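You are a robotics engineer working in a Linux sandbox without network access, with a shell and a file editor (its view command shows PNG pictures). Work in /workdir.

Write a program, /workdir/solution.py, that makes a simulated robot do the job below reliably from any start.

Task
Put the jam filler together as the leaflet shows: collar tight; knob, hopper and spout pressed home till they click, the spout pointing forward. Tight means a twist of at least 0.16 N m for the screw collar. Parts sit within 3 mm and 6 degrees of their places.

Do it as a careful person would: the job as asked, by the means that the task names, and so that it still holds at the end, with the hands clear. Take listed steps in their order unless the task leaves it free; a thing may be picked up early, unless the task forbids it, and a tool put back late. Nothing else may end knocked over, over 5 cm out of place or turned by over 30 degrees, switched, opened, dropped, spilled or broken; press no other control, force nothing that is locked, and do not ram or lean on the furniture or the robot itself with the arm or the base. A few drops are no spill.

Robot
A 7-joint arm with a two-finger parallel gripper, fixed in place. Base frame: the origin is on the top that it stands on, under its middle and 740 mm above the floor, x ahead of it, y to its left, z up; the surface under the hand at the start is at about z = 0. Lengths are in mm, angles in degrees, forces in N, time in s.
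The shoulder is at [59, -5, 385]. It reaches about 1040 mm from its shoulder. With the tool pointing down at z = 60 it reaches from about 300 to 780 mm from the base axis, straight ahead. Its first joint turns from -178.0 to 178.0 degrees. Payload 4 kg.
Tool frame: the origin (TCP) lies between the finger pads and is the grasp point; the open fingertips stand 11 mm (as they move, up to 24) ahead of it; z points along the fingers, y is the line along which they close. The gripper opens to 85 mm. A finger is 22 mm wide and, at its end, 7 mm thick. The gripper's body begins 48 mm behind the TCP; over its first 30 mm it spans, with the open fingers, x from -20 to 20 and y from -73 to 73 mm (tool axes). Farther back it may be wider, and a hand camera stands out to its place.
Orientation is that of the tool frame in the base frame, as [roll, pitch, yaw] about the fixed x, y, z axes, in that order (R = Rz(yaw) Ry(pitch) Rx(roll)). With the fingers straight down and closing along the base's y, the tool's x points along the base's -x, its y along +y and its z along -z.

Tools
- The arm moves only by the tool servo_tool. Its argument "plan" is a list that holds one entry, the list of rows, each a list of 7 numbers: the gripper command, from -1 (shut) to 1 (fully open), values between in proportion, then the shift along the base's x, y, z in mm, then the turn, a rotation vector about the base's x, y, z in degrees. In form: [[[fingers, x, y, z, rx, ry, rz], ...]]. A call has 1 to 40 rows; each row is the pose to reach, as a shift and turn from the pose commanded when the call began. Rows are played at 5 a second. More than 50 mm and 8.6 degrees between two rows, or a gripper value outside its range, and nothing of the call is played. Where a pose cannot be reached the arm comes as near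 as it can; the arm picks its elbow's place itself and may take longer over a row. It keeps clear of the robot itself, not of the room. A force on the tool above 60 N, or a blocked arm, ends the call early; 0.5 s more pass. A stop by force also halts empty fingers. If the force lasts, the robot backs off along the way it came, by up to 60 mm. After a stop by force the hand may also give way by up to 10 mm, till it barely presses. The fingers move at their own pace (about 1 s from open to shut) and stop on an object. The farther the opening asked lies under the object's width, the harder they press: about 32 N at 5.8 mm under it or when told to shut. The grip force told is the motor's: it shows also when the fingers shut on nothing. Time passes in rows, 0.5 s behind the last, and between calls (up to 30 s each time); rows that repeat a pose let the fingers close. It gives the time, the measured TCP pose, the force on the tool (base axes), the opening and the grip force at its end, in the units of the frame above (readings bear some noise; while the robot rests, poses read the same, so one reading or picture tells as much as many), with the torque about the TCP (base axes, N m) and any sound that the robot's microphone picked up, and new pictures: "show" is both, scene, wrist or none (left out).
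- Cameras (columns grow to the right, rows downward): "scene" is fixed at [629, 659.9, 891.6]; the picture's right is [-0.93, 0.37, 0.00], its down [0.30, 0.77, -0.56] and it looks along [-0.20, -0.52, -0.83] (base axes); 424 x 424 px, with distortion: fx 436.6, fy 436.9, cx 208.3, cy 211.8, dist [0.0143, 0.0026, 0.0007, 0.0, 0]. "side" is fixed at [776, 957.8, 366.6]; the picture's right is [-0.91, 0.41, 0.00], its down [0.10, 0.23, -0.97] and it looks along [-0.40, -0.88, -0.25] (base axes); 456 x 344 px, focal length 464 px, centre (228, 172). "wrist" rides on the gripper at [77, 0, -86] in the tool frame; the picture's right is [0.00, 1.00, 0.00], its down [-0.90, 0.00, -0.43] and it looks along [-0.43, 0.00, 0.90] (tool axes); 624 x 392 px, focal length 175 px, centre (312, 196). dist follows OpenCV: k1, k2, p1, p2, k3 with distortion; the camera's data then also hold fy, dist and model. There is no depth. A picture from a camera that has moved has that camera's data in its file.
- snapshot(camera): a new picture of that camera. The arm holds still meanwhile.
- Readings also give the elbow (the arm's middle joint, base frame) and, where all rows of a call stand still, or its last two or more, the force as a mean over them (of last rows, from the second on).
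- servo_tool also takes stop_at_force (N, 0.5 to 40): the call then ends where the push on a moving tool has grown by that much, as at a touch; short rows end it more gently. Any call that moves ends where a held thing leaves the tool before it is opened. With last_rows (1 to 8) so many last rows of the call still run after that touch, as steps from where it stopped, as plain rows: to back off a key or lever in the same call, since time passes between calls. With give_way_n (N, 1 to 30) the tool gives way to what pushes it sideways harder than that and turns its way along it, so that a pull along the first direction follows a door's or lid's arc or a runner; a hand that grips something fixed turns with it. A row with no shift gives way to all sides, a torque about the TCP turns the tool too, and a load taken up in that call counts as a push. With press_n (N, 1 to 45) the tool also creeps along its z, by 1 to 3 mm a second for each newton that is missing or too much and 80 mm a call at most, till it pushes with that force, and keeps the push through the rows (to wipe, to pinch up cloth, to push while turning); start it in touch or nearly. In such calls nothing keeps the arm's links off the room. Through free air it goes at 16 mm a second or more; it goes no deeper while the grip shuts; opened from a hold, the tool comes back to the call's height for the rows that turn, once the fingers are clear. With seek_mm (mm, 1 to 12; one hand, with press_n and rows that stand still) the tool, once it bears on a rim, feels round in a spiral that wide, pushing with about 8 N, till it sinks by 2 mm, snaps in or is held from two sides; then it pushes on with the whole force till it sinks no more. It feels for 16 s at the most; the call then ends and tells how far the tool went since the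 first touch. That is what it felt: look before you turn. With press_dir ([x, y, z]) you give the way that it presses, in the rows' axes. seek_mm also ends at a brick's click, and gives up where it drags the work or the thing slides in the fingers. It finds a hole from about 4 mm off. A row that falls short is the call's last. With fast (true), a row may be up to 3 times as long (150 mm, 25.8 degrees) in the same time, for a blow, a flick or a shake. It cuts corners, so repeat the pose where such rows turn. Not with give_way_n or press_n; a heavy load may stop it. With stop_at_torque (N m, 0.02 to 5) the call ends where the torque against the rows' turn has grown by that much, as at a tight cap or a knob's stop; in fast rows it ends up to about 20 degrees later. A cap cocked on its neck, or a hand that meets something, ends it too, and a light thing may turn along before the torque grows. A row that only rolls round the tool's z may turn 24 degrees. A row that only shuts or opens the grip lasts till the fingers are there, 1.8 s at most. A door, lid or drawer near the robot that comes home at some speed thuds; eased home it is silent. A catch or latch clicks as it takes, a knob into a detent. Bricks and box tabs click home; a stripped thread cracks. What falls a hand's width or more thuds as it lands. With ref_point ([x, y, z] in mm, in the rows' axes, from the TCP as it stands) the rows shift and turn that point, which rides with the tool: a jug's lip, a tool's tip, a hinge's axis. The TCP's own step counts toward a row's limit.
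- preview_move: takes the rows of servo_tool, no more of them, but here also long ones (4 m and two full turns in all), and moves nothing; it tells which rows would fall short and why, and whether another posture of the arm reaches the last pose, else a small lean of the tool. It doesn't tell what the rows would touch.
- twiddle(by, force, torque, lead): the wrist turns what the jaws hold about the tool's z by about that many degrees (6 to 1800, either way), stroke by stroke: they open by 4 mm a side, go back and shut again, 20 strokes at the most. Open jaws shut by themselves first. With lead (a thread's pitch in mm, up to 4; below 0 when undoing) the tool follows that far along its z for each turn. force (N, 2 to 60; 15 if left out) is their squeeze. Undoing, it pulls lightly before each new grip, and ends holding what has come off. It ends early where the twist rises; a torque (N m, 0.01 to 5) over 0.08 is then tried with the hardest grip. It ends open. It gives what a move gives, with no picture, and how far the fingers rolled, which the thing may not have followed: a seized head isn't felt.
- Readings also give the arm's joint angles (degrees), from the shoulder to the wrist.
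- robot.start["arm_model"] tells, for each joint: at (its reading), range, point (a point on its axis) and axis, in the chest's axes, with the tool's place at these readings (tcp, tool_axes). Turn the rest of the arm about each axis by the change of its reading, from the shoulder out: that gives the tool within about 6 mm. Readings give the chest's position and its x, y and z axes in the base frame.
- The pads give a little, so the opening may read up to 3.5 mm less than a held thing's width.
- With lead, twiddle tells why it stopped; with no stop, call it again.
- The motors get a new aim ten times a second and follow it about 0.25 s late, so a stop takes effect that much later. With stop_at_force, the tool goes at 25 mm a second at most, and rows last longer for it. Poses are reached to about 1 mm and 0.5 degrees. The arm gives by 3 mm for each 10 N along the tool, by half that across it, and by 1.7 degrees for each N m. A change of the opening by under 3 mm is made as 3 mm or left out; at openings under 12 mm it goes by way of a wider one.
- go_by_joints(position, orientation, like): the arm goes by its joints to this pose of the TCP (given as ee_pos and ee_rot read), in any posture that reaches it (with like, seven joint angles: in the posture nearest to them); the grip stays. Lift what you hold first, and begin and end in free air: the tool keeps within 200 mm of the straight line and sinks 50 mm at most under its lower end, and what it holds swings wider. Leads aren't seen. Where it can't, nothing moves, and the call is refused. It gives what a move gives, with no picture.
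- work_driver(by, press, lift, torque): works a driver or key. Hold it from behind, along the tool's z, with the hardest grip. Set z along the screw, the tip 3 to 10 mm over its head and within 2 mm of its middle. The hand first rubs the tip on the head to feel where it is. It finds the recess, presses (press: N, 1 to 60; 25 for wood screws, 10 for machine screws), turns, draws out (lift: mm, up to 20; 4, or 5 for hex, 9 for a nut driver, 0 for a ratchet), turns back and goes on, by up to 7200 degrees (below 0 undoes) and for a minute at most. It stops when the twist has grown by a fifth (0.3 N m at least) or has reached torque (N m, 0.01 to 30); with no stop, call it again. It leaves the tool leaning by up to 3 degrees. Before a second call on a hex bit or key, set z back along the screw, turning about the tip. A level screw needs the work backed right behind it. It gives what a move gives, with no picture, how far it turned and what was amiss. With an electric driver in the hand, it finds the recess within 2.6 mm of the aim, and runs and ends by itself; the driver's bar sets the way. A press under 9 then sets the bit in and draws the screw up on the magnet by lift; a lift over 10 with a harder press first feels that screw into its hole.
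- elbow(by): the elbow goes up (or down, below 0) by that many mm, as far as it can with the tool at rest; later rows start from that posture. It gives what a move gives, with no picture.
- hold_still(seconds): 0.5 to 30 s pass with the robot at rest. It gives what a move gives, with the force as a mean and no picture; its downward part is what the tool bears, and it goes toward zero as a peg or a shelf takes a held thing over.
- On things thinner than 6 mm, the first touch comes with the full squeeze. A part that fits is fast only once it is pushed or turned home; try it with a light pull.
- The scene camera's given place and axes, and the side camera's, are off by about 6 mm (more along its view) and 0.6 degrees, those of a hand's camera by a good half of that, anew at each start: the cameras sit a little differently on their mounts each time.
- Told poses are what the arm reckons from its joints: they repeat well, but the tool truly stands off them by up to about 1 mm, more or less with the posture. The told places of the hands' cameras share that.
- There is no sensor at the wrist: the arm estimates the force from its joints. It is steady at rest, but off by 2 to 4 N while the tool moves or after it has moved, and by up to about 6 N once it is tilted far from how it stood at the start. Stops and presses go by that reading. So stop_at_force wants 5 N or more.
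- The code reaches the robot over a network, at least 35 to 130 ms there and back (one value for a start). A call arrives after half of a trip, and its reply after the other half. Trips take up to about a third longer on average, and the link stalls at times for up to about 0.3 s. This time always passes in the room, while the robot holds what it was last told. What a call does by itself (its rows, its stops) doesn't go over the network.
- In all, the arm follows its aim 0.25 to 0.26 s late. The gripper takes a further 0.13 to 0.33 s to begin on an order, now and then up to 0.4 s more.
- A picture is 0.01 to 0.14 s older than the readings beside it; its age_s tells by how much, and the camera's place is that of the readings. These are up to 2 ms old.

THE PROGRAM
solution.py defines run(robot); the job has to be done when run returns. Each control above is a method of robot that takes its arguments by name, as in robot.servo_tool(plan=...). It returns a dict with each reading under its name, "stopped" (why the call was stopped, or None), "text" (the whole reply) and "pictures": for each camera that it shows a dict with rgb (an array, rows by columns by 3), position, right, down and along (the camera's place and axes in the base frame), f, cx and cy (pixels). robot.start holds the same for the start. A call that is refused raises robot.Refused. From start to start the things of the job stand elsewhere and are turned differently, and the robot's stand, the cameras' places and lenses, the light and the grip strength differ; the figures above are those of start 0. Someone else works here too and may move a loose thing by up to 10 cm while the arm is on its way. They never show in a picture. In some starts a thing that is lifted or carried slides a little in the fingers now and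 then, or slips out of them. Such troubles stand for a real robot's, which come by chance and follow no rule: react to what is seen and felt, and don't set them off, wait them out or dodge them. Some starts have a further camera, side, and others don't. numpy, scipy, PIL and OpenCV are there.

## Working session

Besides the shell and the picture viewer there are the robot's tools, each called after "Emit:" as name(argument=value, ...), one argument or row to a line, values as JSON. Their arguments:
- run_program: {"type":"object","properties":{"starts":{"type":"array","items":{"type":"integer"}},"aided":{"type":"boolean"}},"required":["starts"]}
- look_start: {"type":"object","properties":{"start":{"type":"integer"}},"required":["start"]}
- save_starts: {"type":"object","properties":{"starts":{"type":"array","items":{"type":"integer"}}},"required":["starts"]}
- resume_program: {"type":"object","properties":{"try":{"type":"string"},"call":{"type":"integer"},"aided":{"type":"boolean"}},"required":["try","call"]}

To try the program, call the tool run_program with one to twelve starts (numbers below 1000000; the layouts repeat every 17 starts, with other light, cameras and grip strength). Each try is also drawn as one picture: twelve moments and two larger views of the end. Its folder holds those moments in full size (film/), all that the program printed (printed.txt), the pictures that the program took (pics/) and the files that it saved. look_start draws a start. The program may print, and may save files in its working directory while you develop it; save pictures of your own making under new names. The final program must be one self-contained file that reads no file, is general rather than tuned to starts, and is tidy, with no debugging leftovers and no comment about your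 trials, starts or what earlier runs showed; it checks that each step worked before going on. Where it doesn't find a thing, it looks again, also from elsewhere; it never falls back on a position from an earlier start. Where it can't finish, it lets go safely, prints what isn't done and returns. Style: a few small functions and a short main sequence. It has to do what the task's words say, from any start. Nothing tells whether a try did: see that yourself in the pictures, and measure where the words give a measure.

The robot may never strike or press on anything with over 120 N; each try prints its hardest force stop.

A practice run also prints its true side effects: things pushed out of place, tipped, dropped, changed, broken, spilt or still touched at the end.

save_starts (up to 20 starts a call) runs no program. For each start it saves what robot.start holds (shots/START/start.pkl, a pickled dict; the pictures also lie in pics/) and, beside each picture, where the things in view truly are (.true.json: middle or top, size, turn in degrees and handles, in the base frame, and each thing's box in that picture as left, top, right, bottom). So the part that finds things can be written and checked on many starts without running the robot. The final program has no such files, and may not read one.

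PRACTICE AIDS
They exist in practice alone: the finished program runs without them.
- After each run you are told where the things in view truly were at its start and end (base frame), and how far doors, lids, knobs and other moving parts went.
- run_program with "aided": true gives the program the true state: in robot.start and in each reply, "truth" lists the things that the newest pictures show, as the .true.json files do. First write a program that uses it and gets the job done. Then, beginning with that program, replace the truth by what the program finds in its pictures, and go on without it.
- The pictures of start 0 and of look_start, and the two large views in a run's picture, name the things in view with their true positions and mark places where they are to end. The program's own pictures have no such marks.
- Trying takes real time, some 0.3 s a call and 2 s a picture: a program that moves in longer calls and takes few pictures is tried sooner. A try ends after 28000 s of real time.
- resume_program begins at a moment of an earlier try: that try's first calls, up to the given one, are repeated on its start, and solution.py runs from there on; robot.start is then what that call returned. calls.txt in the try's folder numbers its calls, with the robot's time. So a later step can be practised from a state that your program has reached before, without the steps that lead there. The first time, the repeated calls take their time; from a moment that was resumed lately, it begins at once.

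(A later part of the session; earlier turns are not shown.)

```bash
cd /workdir; wc -l src/*.py; cat build.sh; ls runs | tail -20
```

```text
  264 src/a_geometry.py
  115 src/b_vision.py
  177 src/c_find.py
   71 src/d_scene.py
  124 src/e_arm.py
  103 src/f_plan.py
  485 src/g_job.py
 1339 total
# usage: sh build.sh final | sh build.sh dev [RESUME tuple] [UNTIL]
cd /workdir
if [ "$1" = final ]; then cat src/*.py | grep -v '^ *note(' > solution.py
else (cat src/*.py; cat dev/hook.py; echo "RESUME=${2:-None}"; echo "UNTIL=${3:-None}"; echo "DEV_TRIES=${4:-2}") > solution.py; fi
python -c "import ast;ast.parse(open('solution.py').read())" && wc -l solution.py
013_start7
013_start8
014_start10
014_start11
014_start12
014_start13
014_start14
014_start15
014_start16
014_start9
015_start2
016_start10
016_start2
017_start2
018_start2
019_start2
020_start0
020_start1
020_start3
020_start4
```

```bash
cd /workdir; cat src/a_geometry.py src/b_vision.py
```

```text
"""Puts the jam filler together: spring, plunger, collar, knob, spout, ball, hopper, lid.

Lengths are in mm, angles in degrees, forces in N. A pose is a 4 x 4 matrix.
"""
from collections import namedtuple
from contextlib import suppress
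from copy import copy
from functools import cache, cached_property
from itertools import islice, product
from operator import itemgetter

import cv2
import numpy as np
from scipy.optimize import least_squares
from scipy.spatial import cKDTree
from scipy.spatial.transform import Rotation

X, Y, Z = np.eye(3)
SHOULDER = np.array([60.0, 0, 385])
CAMERA = np.array([77.0, 0, -86])  # in the tool frame


# ---------------------------------------------------------------- geometry

def unit(v):
    return v / np.maximum(np.linalg.norm(v, axis=-1, keepdims=True), 1e-9)


def wrap(angle):
    return (angle + 180) % 360 - 180


def bearing(v):
    return np.degrees(np.arctan2(v[1], v[0]))


def angle_between(a, b):
    return np.degrees(np.arccos(np.clip(unit(a) @ unit(b), -1, 1)))


def turn(rotation_vector):
    return Rotation.from_rotvec(rotation_vector, degrees=True).as_matrix()


def rotation_vector(matrix):
    return Rotation.from_matrix(matrix).as_rotvec(degrees=True)


def pose(position=(0, 0, 0), axes=np.eye(3)):
    matrix = np.eye(4)
    matrix[:3, :3], matrix[:3, 3] = axes, position
    return matrix


def moved(frame, shift):
    return pose(frame[:3, 3] + shift, frame[:3, :3])


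def to_world(frame, points):
    return np.asarray(points, float) @ frame[:3, :3].T + frame[:3, 3]


def to_local(frame, points):
    return (points - frame[:3, 3]) @ frame[:3, :3]


def spaced(a, b, step):
    """Points about step apart between a and b."""
    count = max(2, int(np.linalg.norm(b - a) / step))
    return a + np.outer((np.arange(count) + 0.5) / count, b - a)


def circle(radius, z, x=0.0, corners=None):
    """The sides of a level polygon, as pairs of points."""
    count = corners or int(np.clip(radius * 1.5, 12, 40))
    angles = np.linspace(0, 2 * np.pi, count + 1)
    radius = radius if corners else radius / np.cos(np.pi / count)
    points = np.c_[x + radius * np.sin(angles), radius * np.cos(angles), np.full(count + 1, z)]
    return list(zip(points, points[1:]))


def rectangle(x, y, z):
    points = np.array([[x, y, z], [-x, y, z], [-x, -y, z], [x, -y, z], [x, y, z]], float)
    return list(zip(points, points[1:]))


def post(z0, z1, r0, r1=None, x=0.0):
    return np.array([x, 0.0, z0]), np.array([x, 0.0, z1]), r0, r1 or r0


def ring(axis, count):
    """Directions all round an axis."""
    return turn(np.outer(np.arange(count) * 360 / count, axis)) @ unit(np.cross(axis, [0.6, 0.5, 0.1]))


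def tube(a, b, r0, r1):
    """Points all over a cone's side."""
    spokes = ring(unit(b - a), int(max(r0, r1) / 2) + 6)
    return np.concatenate([a + (b - a) * t + spokes * (r0 + (r1 - r0) * t)
                           for t in np.linspace(0, 1, int(np.linalg.norm(b - a) / 12) + 2)])


def slab(x, y, z0, z1):
    """Points along a block's level edges."""
    return np.concatenate([np.linspace(a, b, 12) for z in (z0, z1) for a, b in rectangle(x, y, z)])


def all_directions(count):
    z, angle = np.linspace(-1, 1, count + 2)[1:-1], np.arange(count) * 2.39996
    return np.c_[np.sqrt(1 - z * z) * np.cos(angle), np.sqrt(1 - z * z) * np.sin(angle), z]


DIRECTIONS = all_directions(300)


class Shape:
    """A rigid thing of cones (end, end, radius, radius) and blocks (half x, half y, z, z).

    Its sharp edges show in pictures. Cores are cones with no outline of their own, bores are hollow cones,
    spots are where its colour shows, and its heart is the point that it is looked at by.
    """

    def __init__(self, colour, heart, cones=(), blocks=(), edges=(), cores=(), bores=(), spots=(), round=False):
        self.colour, self.heart, self.round = colour, np.array(heart, float), round
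        self.cones, self.blocks, self.cores, self.bores = list(cones), list(blocks), list(cores), list(bores)
        runs = [spaced(a, b, 5) if np.linalg.norm(b - a) > 10 else [(a + b) / 2] for a, b in edges]
        self.points = np.concatenate(runs + [np.zeros((0, 3))])
        self.tangents = np.array([unit(b - a) for (a, b), run in zip(edges, runs) for _ in run]).reshape(-1, 3)
        self.spots = np.array(spots, float) if len(spots) else np.array([p for a, b, _, _ in self.cones + self.cores for p in spaced(a, b, 6)])
        self.pieces = [tube(*cone) for cone in self.cones + self.cores] + [slab(*block) for block in self.blocks]
        self.skin = np.concatenate(self.pieces)
        self.size = np.linalg.norm(self.skin - self.heart, axis=1).max()

    def distance(self, points):
        """Signed distance of points, in the thing's own frame, from its surface."""
        parts = []
        for a, b, r0, r1 in self.bores + self.cones + self.cores:
            length = np.linalg.norm(b - a)
            along = (points - a) @ (b - a) / length
            across = np.sqrt(np.maximum(((points - a) ** 2).sum(-1) - along ** 2, 0))
            parts.append([across - r0 - (r1 - r0) * np.clip(along / length, 0, 1), abs(along - length / 2) - length / 2])
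        for x, y, z0, z1 in self.blocks:
            parts.append([abs(points[..., 0]) - x, abs(points[..., 1]) - y, abs(points[..., 2] - (z0 + z1) / 2) - (z1 - z0) / 2])
        each = [np.linalg.norm(np.maximum(p, 0), axis=0) + np.minimum(np.max(p, 0), 0) for p in parts]
        return np.max([np.min(each[len(self.bores):], 0)] + [-hollow for hollow in each[:len(self.bores)]], 0)

    def outline(self, eye):
        """Points and tangents of the edges and silhouettes that face an eye."""
        points, tangents = [self.points], [self.tangents]
        for a, b, r0, r1 in self.cones:
            axis = unit(b - a)
            toward = eye - a - axis * ((eye - a) @ axis)
            slant = min(r0 / np.linalg.norm(toward), 1)
            for side in (-1, 1):
                out = unit(toward) * slant + side * np.cross(axis, unit(toward)) * np.sqrt(1 - slant ** 2)
                seen = max(np.linalg.norm(np.cross(axis, unit(eye - a))), 0.1)
                points.append(spaced(a + r0 * out, b + r1 * out, 3 / seen))
                tangents.append(np.tile(unit(b - a + (r1 - r0) * out), (len(points[-1]), 1)))
        points, tangents = np.concatenate(points), np.concatenate(tangents)
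        clear = ~self.hides(points, eye)
        return points[clear], tangents[clear]

    def hides(self, points, eye):
        steps = np.geomspace(1.5, 130, 18)[:, None, None]
        return (self.distance(points + steps * unit(eye - points)) < -0.4).any(0)

    @cached_property
    def sketches(self):
        """The outline from each of DIRECTIONS, thinned to 48 points and their tangents."""
        outlines = [np.array(self.outline(self.heart + 350 * direction)) for direction in DIRECTIONS]
        return np.array([o[:, np.linspace(0, o.shape[1] - 1, 48).round().astype(int)] for o in outlines], np.float32)


class Ball(Shape):
    def outline(self, eye):
        spokes = ring(unit(eye - self.heart), 24)
        return self.heart + self.heart[2] * spokes, np.cross(unit(eye - self.heart), spokes)


def lathe(colour, *posts, rings, cores=(), bores=(), spots=()):
    """A turned part, from posts (z, z, radius[, radius]) and the rings (radius, z) that show on it."""
    cones, cores, bores = ([post(*size) for size in sizes] for sizes in (posts, cores, bores))
    return Shape(colour, (0, 0, posts[-1][1] / 2), cones, cores=cores, bores=bores, spots=spots, round=True,
                 edges=[side for size in rings for side in circle(*size)])


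def spout_shape():
    bend = np.array([[0, 0, 33], [0, 0, 44], [0, -2.9, 51.1], [0, -10, 54], [0, -35, 54], [0, -64.5, 54]], float)
    radii = [4, 4, 4, 4, 4, 2.3]
    low, high = circle(11.4, 17.3, corners=6), circle(11.4, 33, corners=6)
    return Shape("steel", (0, 0, 25), [post(0, 17, 7)] + list(zip(bend, bend[1:], radii, radii[1:])), cores=[post(17, 33, 10.3)],
                 edges=circle(6.5, 0.6) + low + high + [(a[0], b[0]) for a, b in zip(low, high)])


def base_shape():
    mouths = [(23, 60, -56), (17, 60, -56), (18.5, 105, 24), (14.5, 105, 24), (12, 60, 72), (7.7, 60, 72)]
    return Shape("red", (0, 0, 10), [post(44, 60, 23, x=-56), post(44, 105, 18.5, x=24), post(44, 60, 12, x=72)],
                 [(100, 60, 0, 10), (90, 26.5, 10, 44)],
                 rectangle(100, 60, 0) + rectangle(100, 60, 9) + rectangle(90, 26.5, 44)
                 + [side for mouth in mouths for side in circle(*mouth)],
                 bores=[post(26, 99, 17, x=-56), post(45, 150, 14.3, x=24), post(44, 99, 7.5, x=72)],
                 spots=[(x, y, 10) for x in range(-90, 91, 30) for y in (-50, 50)])


def holder_shape():
    return Shape("blue", (0, 0, 10), blocks=[(32, 115, 0, 10)], edges=rectangle(32, 115, 10) + rectangle(32, 115, 0),
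                 spots=[(x, y, 10) for x in (-22, 22) for y in range(-100, 101, 40)])


SHAPES = {
    "base": base_shape(),
    "holder": holder_shape(),
    "spring": lathe("steel", (0, 36, 11.3), rings=[(11, 0.5), (11, 35.5)]),
    "plunger": lathe("grey", (0, 12, 12.8), (12, 84, 5), rings=[(12.7, 0), (12.7, 12.3), (4.2, 83.5)]),
    "collar": lathe("black", (0, 17, 24.3), rings=[(24, 1.2), (23.4, 17), (5.8, 17)], spots=13 * ring(Z, 8) + 11 * Z),
    "knob": lathe("red", (0, 15, 10), (15, 25, 18.7), rings=[(5, 0), (10, 0), (18.7, 15), (18.3, 25)], cores=[(25, 28, 17, 6)]),
    "spout": spout_shape(),
    "ball": Ball("yellow", (0, 0, 9), [post(0, 9, 5, 9), post(9, 18, 9, 5)], round=True),
    "hopper": lathe("grey", (0, 24, 16), (24, 46, 17, 44.5), (46, 100, 44.5),
                    rings=[(44.5, 100), (41, 100), (44.5, 46)], bores=[(46, 150, 41)], spots=32 * ring(Z, 10) + 65 * Z),
    "lid": lathe("red", (0, 7, 39), (7, 11, 46), (11, 27, 8), (27, 34, 12), rings=[(45.5, 7), (45.5, 11), (12, 34)]),
}

# The robot's pedestal, column and pole.
STAND = [(Shape("black", (0, 0, 50), blocks=[(115, 182, 0, 100)]), pose((15, 52, 0))),
         (Shape("grey", (0, 0, 260), [post(100, 430, 55)]), pose((60, 0, 0))),
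         (Shape("black", (0, 0, 500), [post(100, 900, 35)]), pose((-50, 180, 0)))]


# ---------------------------------------------------------------- the hand

def fingertip(gap):
    """How far the fingertips stand ahead of the TCP at an opening."""
    return np.sqrt(57 ** 2 - (gap / 2 - 5.9) ** 2) - 32.7


def bar(start, end, thickness, half_width):
    """Points along a link that runs from start to end in the tool's y-z plane."""
    a, b = np.array([0, *start], float), np.array([0, *end], float)
    across = np.cross(X, unit(b - a)) * thickness / 2
    line = np.linspace(a, b, int(np.linalg.norm(b - a) / 9) + 2)
    return np.concatenate([line + s * across + x * half_width * X for s in (-1, 1) for x in (-1, 0, 1)])


def finger_links(gap):
    """The convex pieces of both fingers, in the tool frame."""
    y, z = gap / 2, fingertip(gap)
    pieces = [bar((y + 3.5, z), (y + 3.5, z - 37.5), 7, 11),
              bar((y + 10, z - 7), (y + 10, z - 40), 7, 8),
              bar((y + 3, z - 46), (y + 30, z - 46), 13, 13.5),
              bar((y + 7, z - 46), (13, -84), 12, 19.5),
              bar((y + 25, z - 46), (56 + gap / 8, -84), 13, 13.5)]
    return pieces + [piece * [1, -1, 1] for piece in pieces]


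def hand_body():
    """Points on the palm, the wrist and the cameras, in the tool frame."""
    rings = [side[0] for z in range(-80, -340, -28) for side in circle(42 if z > -200 else 50, z, corners=10)]
    boxes = [bar((-30, -63), (30, -63), 30, 20), bar((-18, -95), (18, -95), 36, 21) + 83 * X,
             bar((-18, -100), (18, -100), 40, 9) - 44 * X, bar((-48, -148), (48, -148), 36, 28) + 68 * X]
    return np.concatenate([rings] + boxes)


HAND_BODY = hand_body()


# ---------------------------------------------------------------- pictures

class View:
    """A picture with its camera's place. fix corrects that place (shift, turn, in the camera's axes)."""

    def __init__(self, picture, tool=None, gap=None, fix=np.zeros(6)):
        self.picture, self.rgb, self.tool, self.gap = picture, picture["rgb"], tool, gap
        self.focal = np.array([picture["f"], picture.get("fy", picture["f"])])
        self.middle = np.array([picture["cx"], picture["cy"]]) - 0.5
        self.fields = {}
        self.correct(fix)

    def correct(self, fix):
        axes = np.c_[self.picture["right"], self.picture["down"], self.picture["along"]]
        self.eye, self.axes = self.picture["position"] + axes @ fix[:3], axes @ turn(fix[3:])
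        self.free = np.ones(self.rgb.shape[:2], np.float32)
        if self.tool is not None:
            hand = finger_links(self.gap) + [bar((-38, -68), (38, -68), 40, 24)]
            self.free = self.without([to_world(self.tool, piece) for piece in hand], 2 if fix.any() else 8).free

    def without(self, pieces, margin=2):
        """The same view with convex pieces blotted out."""
        blot, view = np.zeros(self.free.shape, np.uint8), copy(self)
        for piece in pieces:
            ahead = piece[(piece - self.eye) @ self.axes[:, 2] > 10]
            if len(ahead):
                cv2.fillConvexPoly(blot, cv2.convexHull(self.project(ahead).round().astype(np.int32)), 1)
        view.free = self.free * (1 - cv2.dilate(blot, np.ones((2 * margin + 1,) * 2, np.uint8)))
        view.fields = {}
        return view

    def project(self, points):
        local = (points - self.eye) @ self.axes
        return self.middle + self.focal * local[..., :2] / np.maximum(local[..., 2:], 1)

    def rays(self, pixels):
        return unit(np.c_[(pixels - self.middle) / self.focal, np.ones(len(pixels))] @ self.axes.T)

    def sample(self, image, points):
        """An image's values where a 2D array of points shows; 0 outside of the picture."""
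        return cv2.remap(image, self.project(points).astype(np.float32), None, cv2.INTER_LINEAR)

    def edges(self, blur):
        """Edge strength times (cos, sin) of twice the edge normal's angle."""
        if blur not in self.fields:
            image = cv2.GaussianBlur(np.sqrt(self.rgb.astype(np.float32)), (0, 0), 0.6)
            dx, dy = cv2.Scharr(image, -1, 1, 0) / 32, cv2.Scharr(image, -1, 0, 1) / 32
            field = np.dstack([(dx * dx - dy * dy).mean(2), 2 * (dx * dy).mean(2)])
            strength = np.sqrt(np.linalg.norm(field, axis=2, keepdims=True)) + 1e-6
            field = field / strength / (strength + 0.5) * self.free[..., None]
            self.fields[blur] = cv2.GaussianBlur(field, (0, 0), blur) if blur else field
        return self.fields[blur]

    def paint(self, colour):
        """Where the picture has that colour."""
        if colour not in self.fields:
            image = cv2.GaussianBlur(self.rgb.astype(np.float32), (0, 0), 0.7) + 4
            pale = image[(image.min(2) > 0.7 * image.max(2)) & (image.mean(2) > np.percentile(image.mean(2), 60))]
            r, g, b = cv2.split(image / np.median(pale, 0) if len(pale) else image / 160)
            most, least = np.maximum.reduce([r, g, b]), np.minimum.reduce([r, g, b])
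            masks = {"red": (r > 1.6 * g) & (g < 1.35 * b), "yellow": (g > 1.6 * b) & (g > 0.6 * r) & (r > 0.5),
                     "brown": (r > 1.7 * b) & (g > 1.25 * b) & (g < 0.8 * r) & (g < 0.8),
                     "blue": b > 1.6 * r, "black": (most < 0.62) & (most < 1.6 * least), "grey": most < 1.6 * least,
                     "pale": (least > 0.6) & (most < 1.25 * least)}
            backdrop = cv2.medianBlur(self.rgb, 2 * int(2700 / max(self.eye[2], 150)) + 1)
            detail = abs(np.sqrt(self.rgb, dtype=np.float32) - np.sqrt(backdrop, dtype=np.float32)).mean(2)
            masks["steel"] = np.clip(cv2.GaussianBlur(detail * masks["grey"], (0, 0), 1) - 0.2, 0, 0.8)
            self.fields.update({name: (mask * self.free).astype(np.float32) for name, mask in masks.items()})
        return self.fields[colour]


def feature_matches(views):
    """For pairs of views, the pixels in which both show the same spot."""
    sift, found, pairs = cv2.SIFT_create(contrastThreshold=0.012), [], []
    for view in views:
        keys, words = sift.detectAndCompute(cv2.cvtColor(view.rgb, cv2.COLOR_RGB2GRAY), view.free.astype(np.uint8))
        found.append((np.array([key.pt for key in keys]) - 0.25, words))
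    for i, j in zip(*np.triu_indices(len(views), 1)):
        best = [(m.queryIdx, m.trainIdx) for m, n in cv2.BFMatcher().knnMatch(found[i][1], found[j][1], k=2)
                if m.distance < 0.75 * n.distance]
        if best and np.linalg.norm(views[i].eye - views[j].eye) > 40:
            first, second = np.array(best).T
            pairs.append((views[i], views[j], found[i][0][first], found[j][0][second]))
    return pairs


def triangulate(pairs, fix=np.zeros(6)):
    """Where the matched rays meet, by how many pixels they miss, and the sine between them."""
    rows = []
    for one, other, pixels, other_pixels in pairs:
        (p, a), (q, b) = [(v.eye + v.axes @ fix[:3], v.rays(uv) @ v.axes @ turn(fix[3:]).T @ v.axes.T)
                          for v, uv in ((one, pixels), (other, other_pixels))]
        normal, line = np.cross(a, b), unit(q - p)
        miss = one.focal[0] * (normal @ line) / np.sqrt((np.cross(a, line) ** 2 + np.cross(b, line) ** 2).sum(1))
        depth = (np.cross(q - p, b) * normal).sum(1) / np.maximum((normal ** 2).sum(1), 1e-9)
        rows.append(np.c_[p + a * depth[:, None], np.where(depth > 80, miss, 99), np.linalg.norm(normal, axis=1)])
    rows = np.concatenate(rows)
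    return rows[:, :3], rows[:, 3], rows[:, 4]


def calibrate(pairs):
    """The correction of the hand camera's place that makes matched rays meet, the top's spots at z = 0."""
    def misses(fix, good, on_top):
        points, miss, sine = triangulate(pairs, fix)
        return np.r_[miss[good], (points[:, 2] * sine)[on_top] * 0.3, fix / [4, 4, 4, 0.4, 0.4, 0.4] * 0.3]

    fix = np.zeros(6)
    for limit, band in ((5, 0), (1.5, 4), (1, 2.5)):
        points, miss, sine = triangulate(pairs, fix)
        good = abs(miss) < limit
        on_top = good & (abs(points[:, 2]) < band)
        fix = least_squares(misses, fix, loss="cauchy", f_scale=0.4, args=(good, on_top)).x
    return fix
```

```bash
cd /workdir; cat src/c_find.py src/d_scene.py
```

```text
# ---------------------------------------------------------------- finding parts

def batch(frames, points):
    """Points, one set for all frames or one for each, in the world."""
    return points @ frames[:, :3, :3].transpose(0, 2, 1) + frames[:, None, :3, 3]


def edge_match(view, points, tangents, blur):
    """How well each row of outline points lies on the picture's edges, and how much of it is in sight."""
    pixels = view.project(points)
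    du, dv = np.moveaxis(unit(view.project(points + tangents) - pixels), -1, 0)
    pixels = pixels.astype(np.float32)
    field, free = (cv2.remap(image, pixels, None, cv2.INTER_LINEAR) for image in (view.edges(blur), view.free))
    return (field[..., 0] * (dv * dv - du * du) - field[..., 1] * 2 * du * dv).mean(1), free.mean(1)


def paint_match(shape, frames, views):
    spots = batch(frames, shape.spots)
    painted = sum(view.sample(view.paint(shape.colour), spots).mean(1) for view in views)
    return painted / (sum(view.sample(view.free, spots).mean(1) for view in views) + 0.1)


def rough_match(shape, frames, views, blur):
    """The evidence for a shape at each of many frames."""
    matches = []
    for view in views:
        eyes = ((view.eye - frames[:, None, :3, 3]) @ frames[:, :3, :3])[:, 0] - shape.heart
        sketch = shape.sketches[(eyes @ DIRECTIONS.T).argmax(1)]
        matches.append(edge_match(view, batch(frames, sketch[:, 0]), sketch[:, 1] @ frames[:, :3, :3].transpose(0, 2, 1), blur))
    match, sight = np.sum(matches, 0)
    return match / (sight + 0.15 * len(views)) * paint_match(shape, frames, views)


def nudged(shape, frames, steps):
    """Frames, or one frame, after a step each: a shift, and a turn about the shape's heart."""
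    result = np.tile(np.eye(4), (len(steps), 1, 1))
    result[:, :3, :3] = turn(steps[:, 3:]) @ frames[..., :3, :3]
    result[:, :3, 3] = frames[..., :3, 3] + steps[:, :3] + (frames[..., :3, :3] - result[:, :3, :3]) @ shape.heart
    return result


def outline_in(view, shape, frame, covers):
    """The shape's outline as a view sees it, without what the covers (shape, frame) hide."""
    points, tangents = shape.outline(to_local(frame, view.eye))
    for cover, cover_frame in covers:
        seen = ~cover.hides(to_local(cover_frame, to_world(frame, points)), to_local(cover_frame, view.eye))
        points, tangents = points[seen], tangents[seen]
    return points, tangents


def fit(shape, frame, views, freedom, covers=(), stiffness=0):
    """The best frame nearby and its evidence. Each row of freedom is a likely step (shift, turn)."""
    random, spread, gone = np.random.default_rng(0), np.eye(len(freedom)), 0
    for blur in (2, 2, 1, 1, 1, 0.6, 0.6, 0.6, 0.6, 0.6, 0.6):
        draws = random.multivariate_normal(np.zeros(len(freedom)), spread, 30 * len(freedom))
        draws = np.r_[draws[:1] * 0, draws, -draws]
        frames, matches = nudged(shape, frame, draws @ freedom), [np.zeros((2, len(draws)))]
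        for view in views:
            points, tangents = outline_in(view, shape, frame, covers)
            if len(points) > 8:
                matches.append(edge_match(view, batch(frames, points), tangents @ frames[:, :3, :3].transpose(0, 2, 1), blur))
        match, sight = np.sum(matches, 0)
        score = match / (sight[0] + 0.15 * len(views))
        best = draws[np.argsort(stiffness * ((gone + draws) ** 2).sum(1) - score)[:len(draws) // 8]]
        frame, gone = nudged(shape, frame, best.mean(0, keepdims=True) @ freedom)[0], gone + best.mean(0)
        spread = best.T @ best / len(best) + 0.1 * spread
    return frame, score[0] - stiffness * gone @ gone


def refit(shape, frame, views, usual, unusual, covers=()):
    """Fits a thing that is expected at a frame. The unusual steps are taken only where they match clearly better."""
    near, far = fit(shape, frame, views, usual, covers, 0.02), fit(shape, frame, views, unusual, covers, 0.003)
    return far if far[1] > 1.2 * near[1] + 0.02 else near


def steps_of(shifts, turns=()):
    return np.array([[*shift, 0, 0, 0] for shift in shifts] + [[0, 0, 0, *swing] for swing in turns], float)


def freedom_of(shape, frame, resting):
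    """The steps open to a part that rests on a level top, or that lies anyhow."""
    swing = np.degrees(3 / shape.size)
    steps = np.diag([3, 3, 3, swing, swing, swing])
    if resting:
        return steps[[0, 1] if shape.round and abs(frame[2, 2]) > 0.99 else [0, 1, 5]]
    return np.r_[steps[:3], np.c_[np.zeros((3, 3)), swing * frame[:3, :3].T][:2 if shape.round else 3]]


def rests(name, fallen):
    """For each way in which a part may rest, its frames at all headings, with its heart above the origin."""
    shape, ways = SHAPES[name], []
    for tilt, roll in USUAL_RESTS.get(name, [(0, 0)]) + FALLEN_RESTS.get(name, []) * fallen:
        axes = turn(tilt * Y) @ turn(roll * Z)
        lowest = ((shape.pieces[-1] if name == "spout" else shape.skin) @ axes[2]).min()
        yaws = [0] if shape.round and tilt % 180 == 0 else np.arange(0, 360, 12 if shape.size < 100 else 6)
        ways.append(np.array([pose(-(a @ shape.heart) * [1, 1, 0] - lowest * Z, a) for a in turn(np.outer(yaws, Z)) @ axes]))
    return ways


# Tilt and roll of a part as it lies: the spout on either side or with its nozzle over the table's edge.
USUAL_RESTS = {"spout": [(90, 7), (-90, -7), (90, 90)]}
FALLEN_RESTS = {"spring": [(90, 0)], "plunger": [(96, 0)], "collar": [(180, 0), (90, 0)], "knob": [(180, 0), (90, 0), (60, 0)],
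                "hopper": [(180, 0), (90, 0)], "lid": [(180, 0), (130, 0)]}


def likely_places(shape, views, centre, reach):
    """Places near centre, first those where the pictures show the shape's colour or, for a grey one, edges."""
    steps = np.arange(-reach, reach + 1, np.clip(shape.size / 8, 3, 6))
    grid = np.stack(np.meshgrid(steps, steps, [0]), -1)[:, :, 0] + centre * [1, 1, 0]
    raised = grid + (shape.heart[2] if shape.round else 10) * Z
    clues = [np.linalg.norm(view.edges(0), axis=2) if shape.colour == "grey" else view.paint(shape.colour) for view in views]
    clue = sum(view.sample(image, raised) for view, image in zip(views, clues))
    clue = clue / (sum(view.sample(view.free, raised) for view in views) + 0.15 * len(views))
    clue = cv2.GaussianBlur(clue, (0, 0), max(2, shape.size / 16))
    return grid.reshape(-1, 3)[np.argsort(-clue.ravel())]


def candidates(shape, attitudes, places, views):
    """The frames at which a shape's colour shows best, from all of its attitudes at the likeliest places."""
    frames = np.tile(attitudes[:, None], (1, min(len(places), 20000, 100000 // len(attitudes)), 1, 1))
    frames[..., :3, 3] += places[:frames.shape[1]]
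    paint = np.minimum([paint_match(shape, some, views) for some in frames], 0.8)
    return frames.transpose(1, 0, 2, 3).reshape(-1, 4, 4)[np.argsort(-paint.T.ravel(), kind="stable")[:15000]]


def grounded(shape, frames, scene):
    """The frames, raised or lowered till a slender shape touches what it lies on. What hangs far down doesn't count."""
    ends, radii = zip(*[end for a, b, r0, r1 in shape.cones + shape.cores for end in ((a, r0), (b, r1))])
    ends = batch(frames, np.array(ends))
    heights = ends[..., 2] - radii - scene.level(ends.reshape(-1, 3)).reshape(len(frames), -1)
    frames[:, 2, 3] -= np.where(ends[..., 2] < -10, np.inf, heights).min(1)
    return frames


def shortlist(shape, frames, views, scene, level):
    """Narrows many frames down to a few unlike ones, letting each wander, level or leaning, to where it matches better."""
    random, swing = np.random.default_rng(0), np.degrees(4 / shape.size)
    spread = np.array([2.5, 2.5, 0, 0, 0, swing] if level else [2.5, 2.5, 0, 1.5 * swing, 1.5 * swing, swing])
    scores = rough_match(shape, frames, views, 2)
    for keep, blur, reach in ((300, 2, 1), (150, 1.5, 1), (100, 1, 0.7), (70, 1, 0.7), (50, 1, 0.5), (40, 0.6, 0.4))[3 * level:]:
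        frames = frames[np.argsort(-scores)[:keep]]
        steps = random.normal(size=(len(frames), (1000 if level else 3000) // keep, 6)) * spread * reach
        steps[:, 0] = 0
        frames = nudged(shape, np.repeat(frames, steps.shape[1], 0), steps.reshape(-1, 6))
        frames = frames if level else grounded(shape, frames, scene)
        scores = rough_match(shape, frames, views, blur).reshape(steps.shape[:2])
        frames, scores = frames[np.arange(len(scores)) * steps.shape[1] + scores.argmax(1)], scores.max(1)
    marks, chosen = batch(frames, np.array([end for cone in shape.cones for end in cone[:2]] or shape.spots)), []
    for index in np.argsort(-scores):
        if all(np.linalg.norm(marks[index] - marks[other], axis=1).max() > 7 for other in chosen):
            chosen.append(index)
    return frames[chosen[:3 if level else 4]]


def over_the_edge(shape, frame, views):
    """How far the pictures agree that there is no top where a thing reaches under its level."""
    skin = to_world(frame, shape.skin)
    around = skin[skin[:, 2] < -6, None] + 14 * ring(Z, 6)
    if not len(around):
        return 1
    pale, sight = (sum(view.sample(image(view), around).mean() for view in views) for image in (lambda v: v.paint("pale"), lambda v: v.free))
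    return min(1, 1.5 * (1 - pale / (sight + 0.1)))


def search(name, views, scene, centre, reach, fallen=False):
    """The frame in which a part most likely rests within reach of centre, and the evidence for it."""
    shape, views, found = SHAPES[name], scene.unexplained(views, name), []
    places = likely_places(shape, views, centre, reach)
    places += np.outer(scene.level(places), Z) * (not shape.blocks)
    for way, attitudes in enumerate(rests(name, fallen)):
        level, trust = name != "spout", 1 if way < len(USUAL_RESTS.get(name, [0])) else 0.85
        for start in shortlist(shape, candidates(shape, attitudes, places, views), views, scene, level):
            frame, evidence = fit(shape, start, views, freedom_of(shape, start, level) / 2)
            found.append((frame, trust * evidence * paint_match(shape, frame[None], views)[0] * over_the_edge(shape, frame, views)))
    return max(found, key=itemgetter(1))


# ---------------------------------------------------------------- the scene

def find_leaflet(points):
    """The leaning sheet on which most of the points above the top lie, as a shape and its frame."""
    points, best = points[(points[:, 2] > 20) & (points[:, 2] < 280)], []
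    for yaw in range(0, 360, 2):
        axes = turn(yaw * Z) @ turn(63 * X)
        offsets = points @ axes[:, 2]
        near = abs(offsets[:, None] - offsets) < 5
        if len(points) and near.sum(1).max() > len(best):
            best, frame = points[near[near.sum(1).argmax()]], pose(axes=axes)
    if len(best) < 12:
        return []
    across, _, offset = to_local(frame, best).T
    left, right = np.percentile(across, [2, 98])
    foot = np.array([(left + right) / 2, -offset.mean() * frame[2, 2] / frame[2, 1], offset.mean()])
    half_width = max(430 - (right - left) / 2, 230)
    return [(Shape("grey", (0, 0, 0), blocks=[(half_width, 152, -8, 2)]), moved(frame, to_world(frame, foot + 149 * Y)))]


def find_clutter(views, centre):
    """Points in the space that the brown things of the neighbouring job may take up."""
    steps = np.arange(-450, 451, 9)
    grid = np.stack(np.meshgrid(steps, steps, np.arange(8, 120, 14)), -1).reshape(len(steps), -1, 3) + centre * [1, 1, 0]
    brown = sum(view.sample(cv2.morphologyEx(view.paint("brown"), cv2.MORPH_CLOSE, np.ones((7, 7))), grid) for view in views)
    sight = sum(view.sample(view.free, grid) for view in views)
    taken = (brown > 0.7 * sight) & (sight > 1.5)
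    return grid[np.logical_and.accumulate(taken.reshape(len(steps), len(steps), -1), 2).reshape(taken.shape)]


class Scene:
    """What is known to stand on the top: the job's things by name, and others to keep clear of."""

    def __init__(self):
        self.frames, self.fitted, self.views = {}, set(), []
        self.others, self.clutter = STAND, cKDTree(np.zeros((1, 3)))

    def things(self, but=()):
        return [(SHAPES[name], frame) for name, frame in self.frames.items() if name not in but] + self.others

    def clearance(self, points, but=(), most=40):
        """How far each point is from the nearest thing, up to most."""
        flat = points.reshape(-1, 3)
        room = np.minimum(self.clutter.query(flat, distance_upper_bound=most + 6)[0] - 6, most)
        for shape, frame in self.things(but):
            local = to_local(frame, flat)
            near = ((local > shape.skin.min(0) - most) & (local < shape.skin.max(0) + most)).all(1)
            if near.any():
                room[near] = np.minimum(room[near], shape.distance(local[near]))
        return room.reshape(points.shape[:-1])

    def level(self, places):
        """The height of the top, or of the plate that lies on it, at each place."""
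        height = np.zeros(len(places))
        for name in {"base", "holder"} & set(self.frames):
            local = abs(to_local(self.frames[name], places))
            for x, y, _, top in SHAPES[name].blocks:
                height[(local[:, 0] < x) & (local[:, 1] < y)] = top
        return height

    def unexplained(self, views, name):
        """The views without what is known to be something other than the named part."""
        pieces = [to_world(frame, piece) for shape, frame in self.things([name, "holder"])
                  for piece in shape.pieces if piece[:, 2].max() > 10.5 or not shape.blocks or shape.colour == "grey"]
        views = [view.without(pieces, 1) for view in views]
        for view in views:
            view.free *= 1 - cv2.dilate(cv2.morphologyEx(view.paint("brown"), cv2.MORPH_OPEN, np.ones((2, 2))), np.ones((9, 9)))
            view.fields = {}
        return views
```

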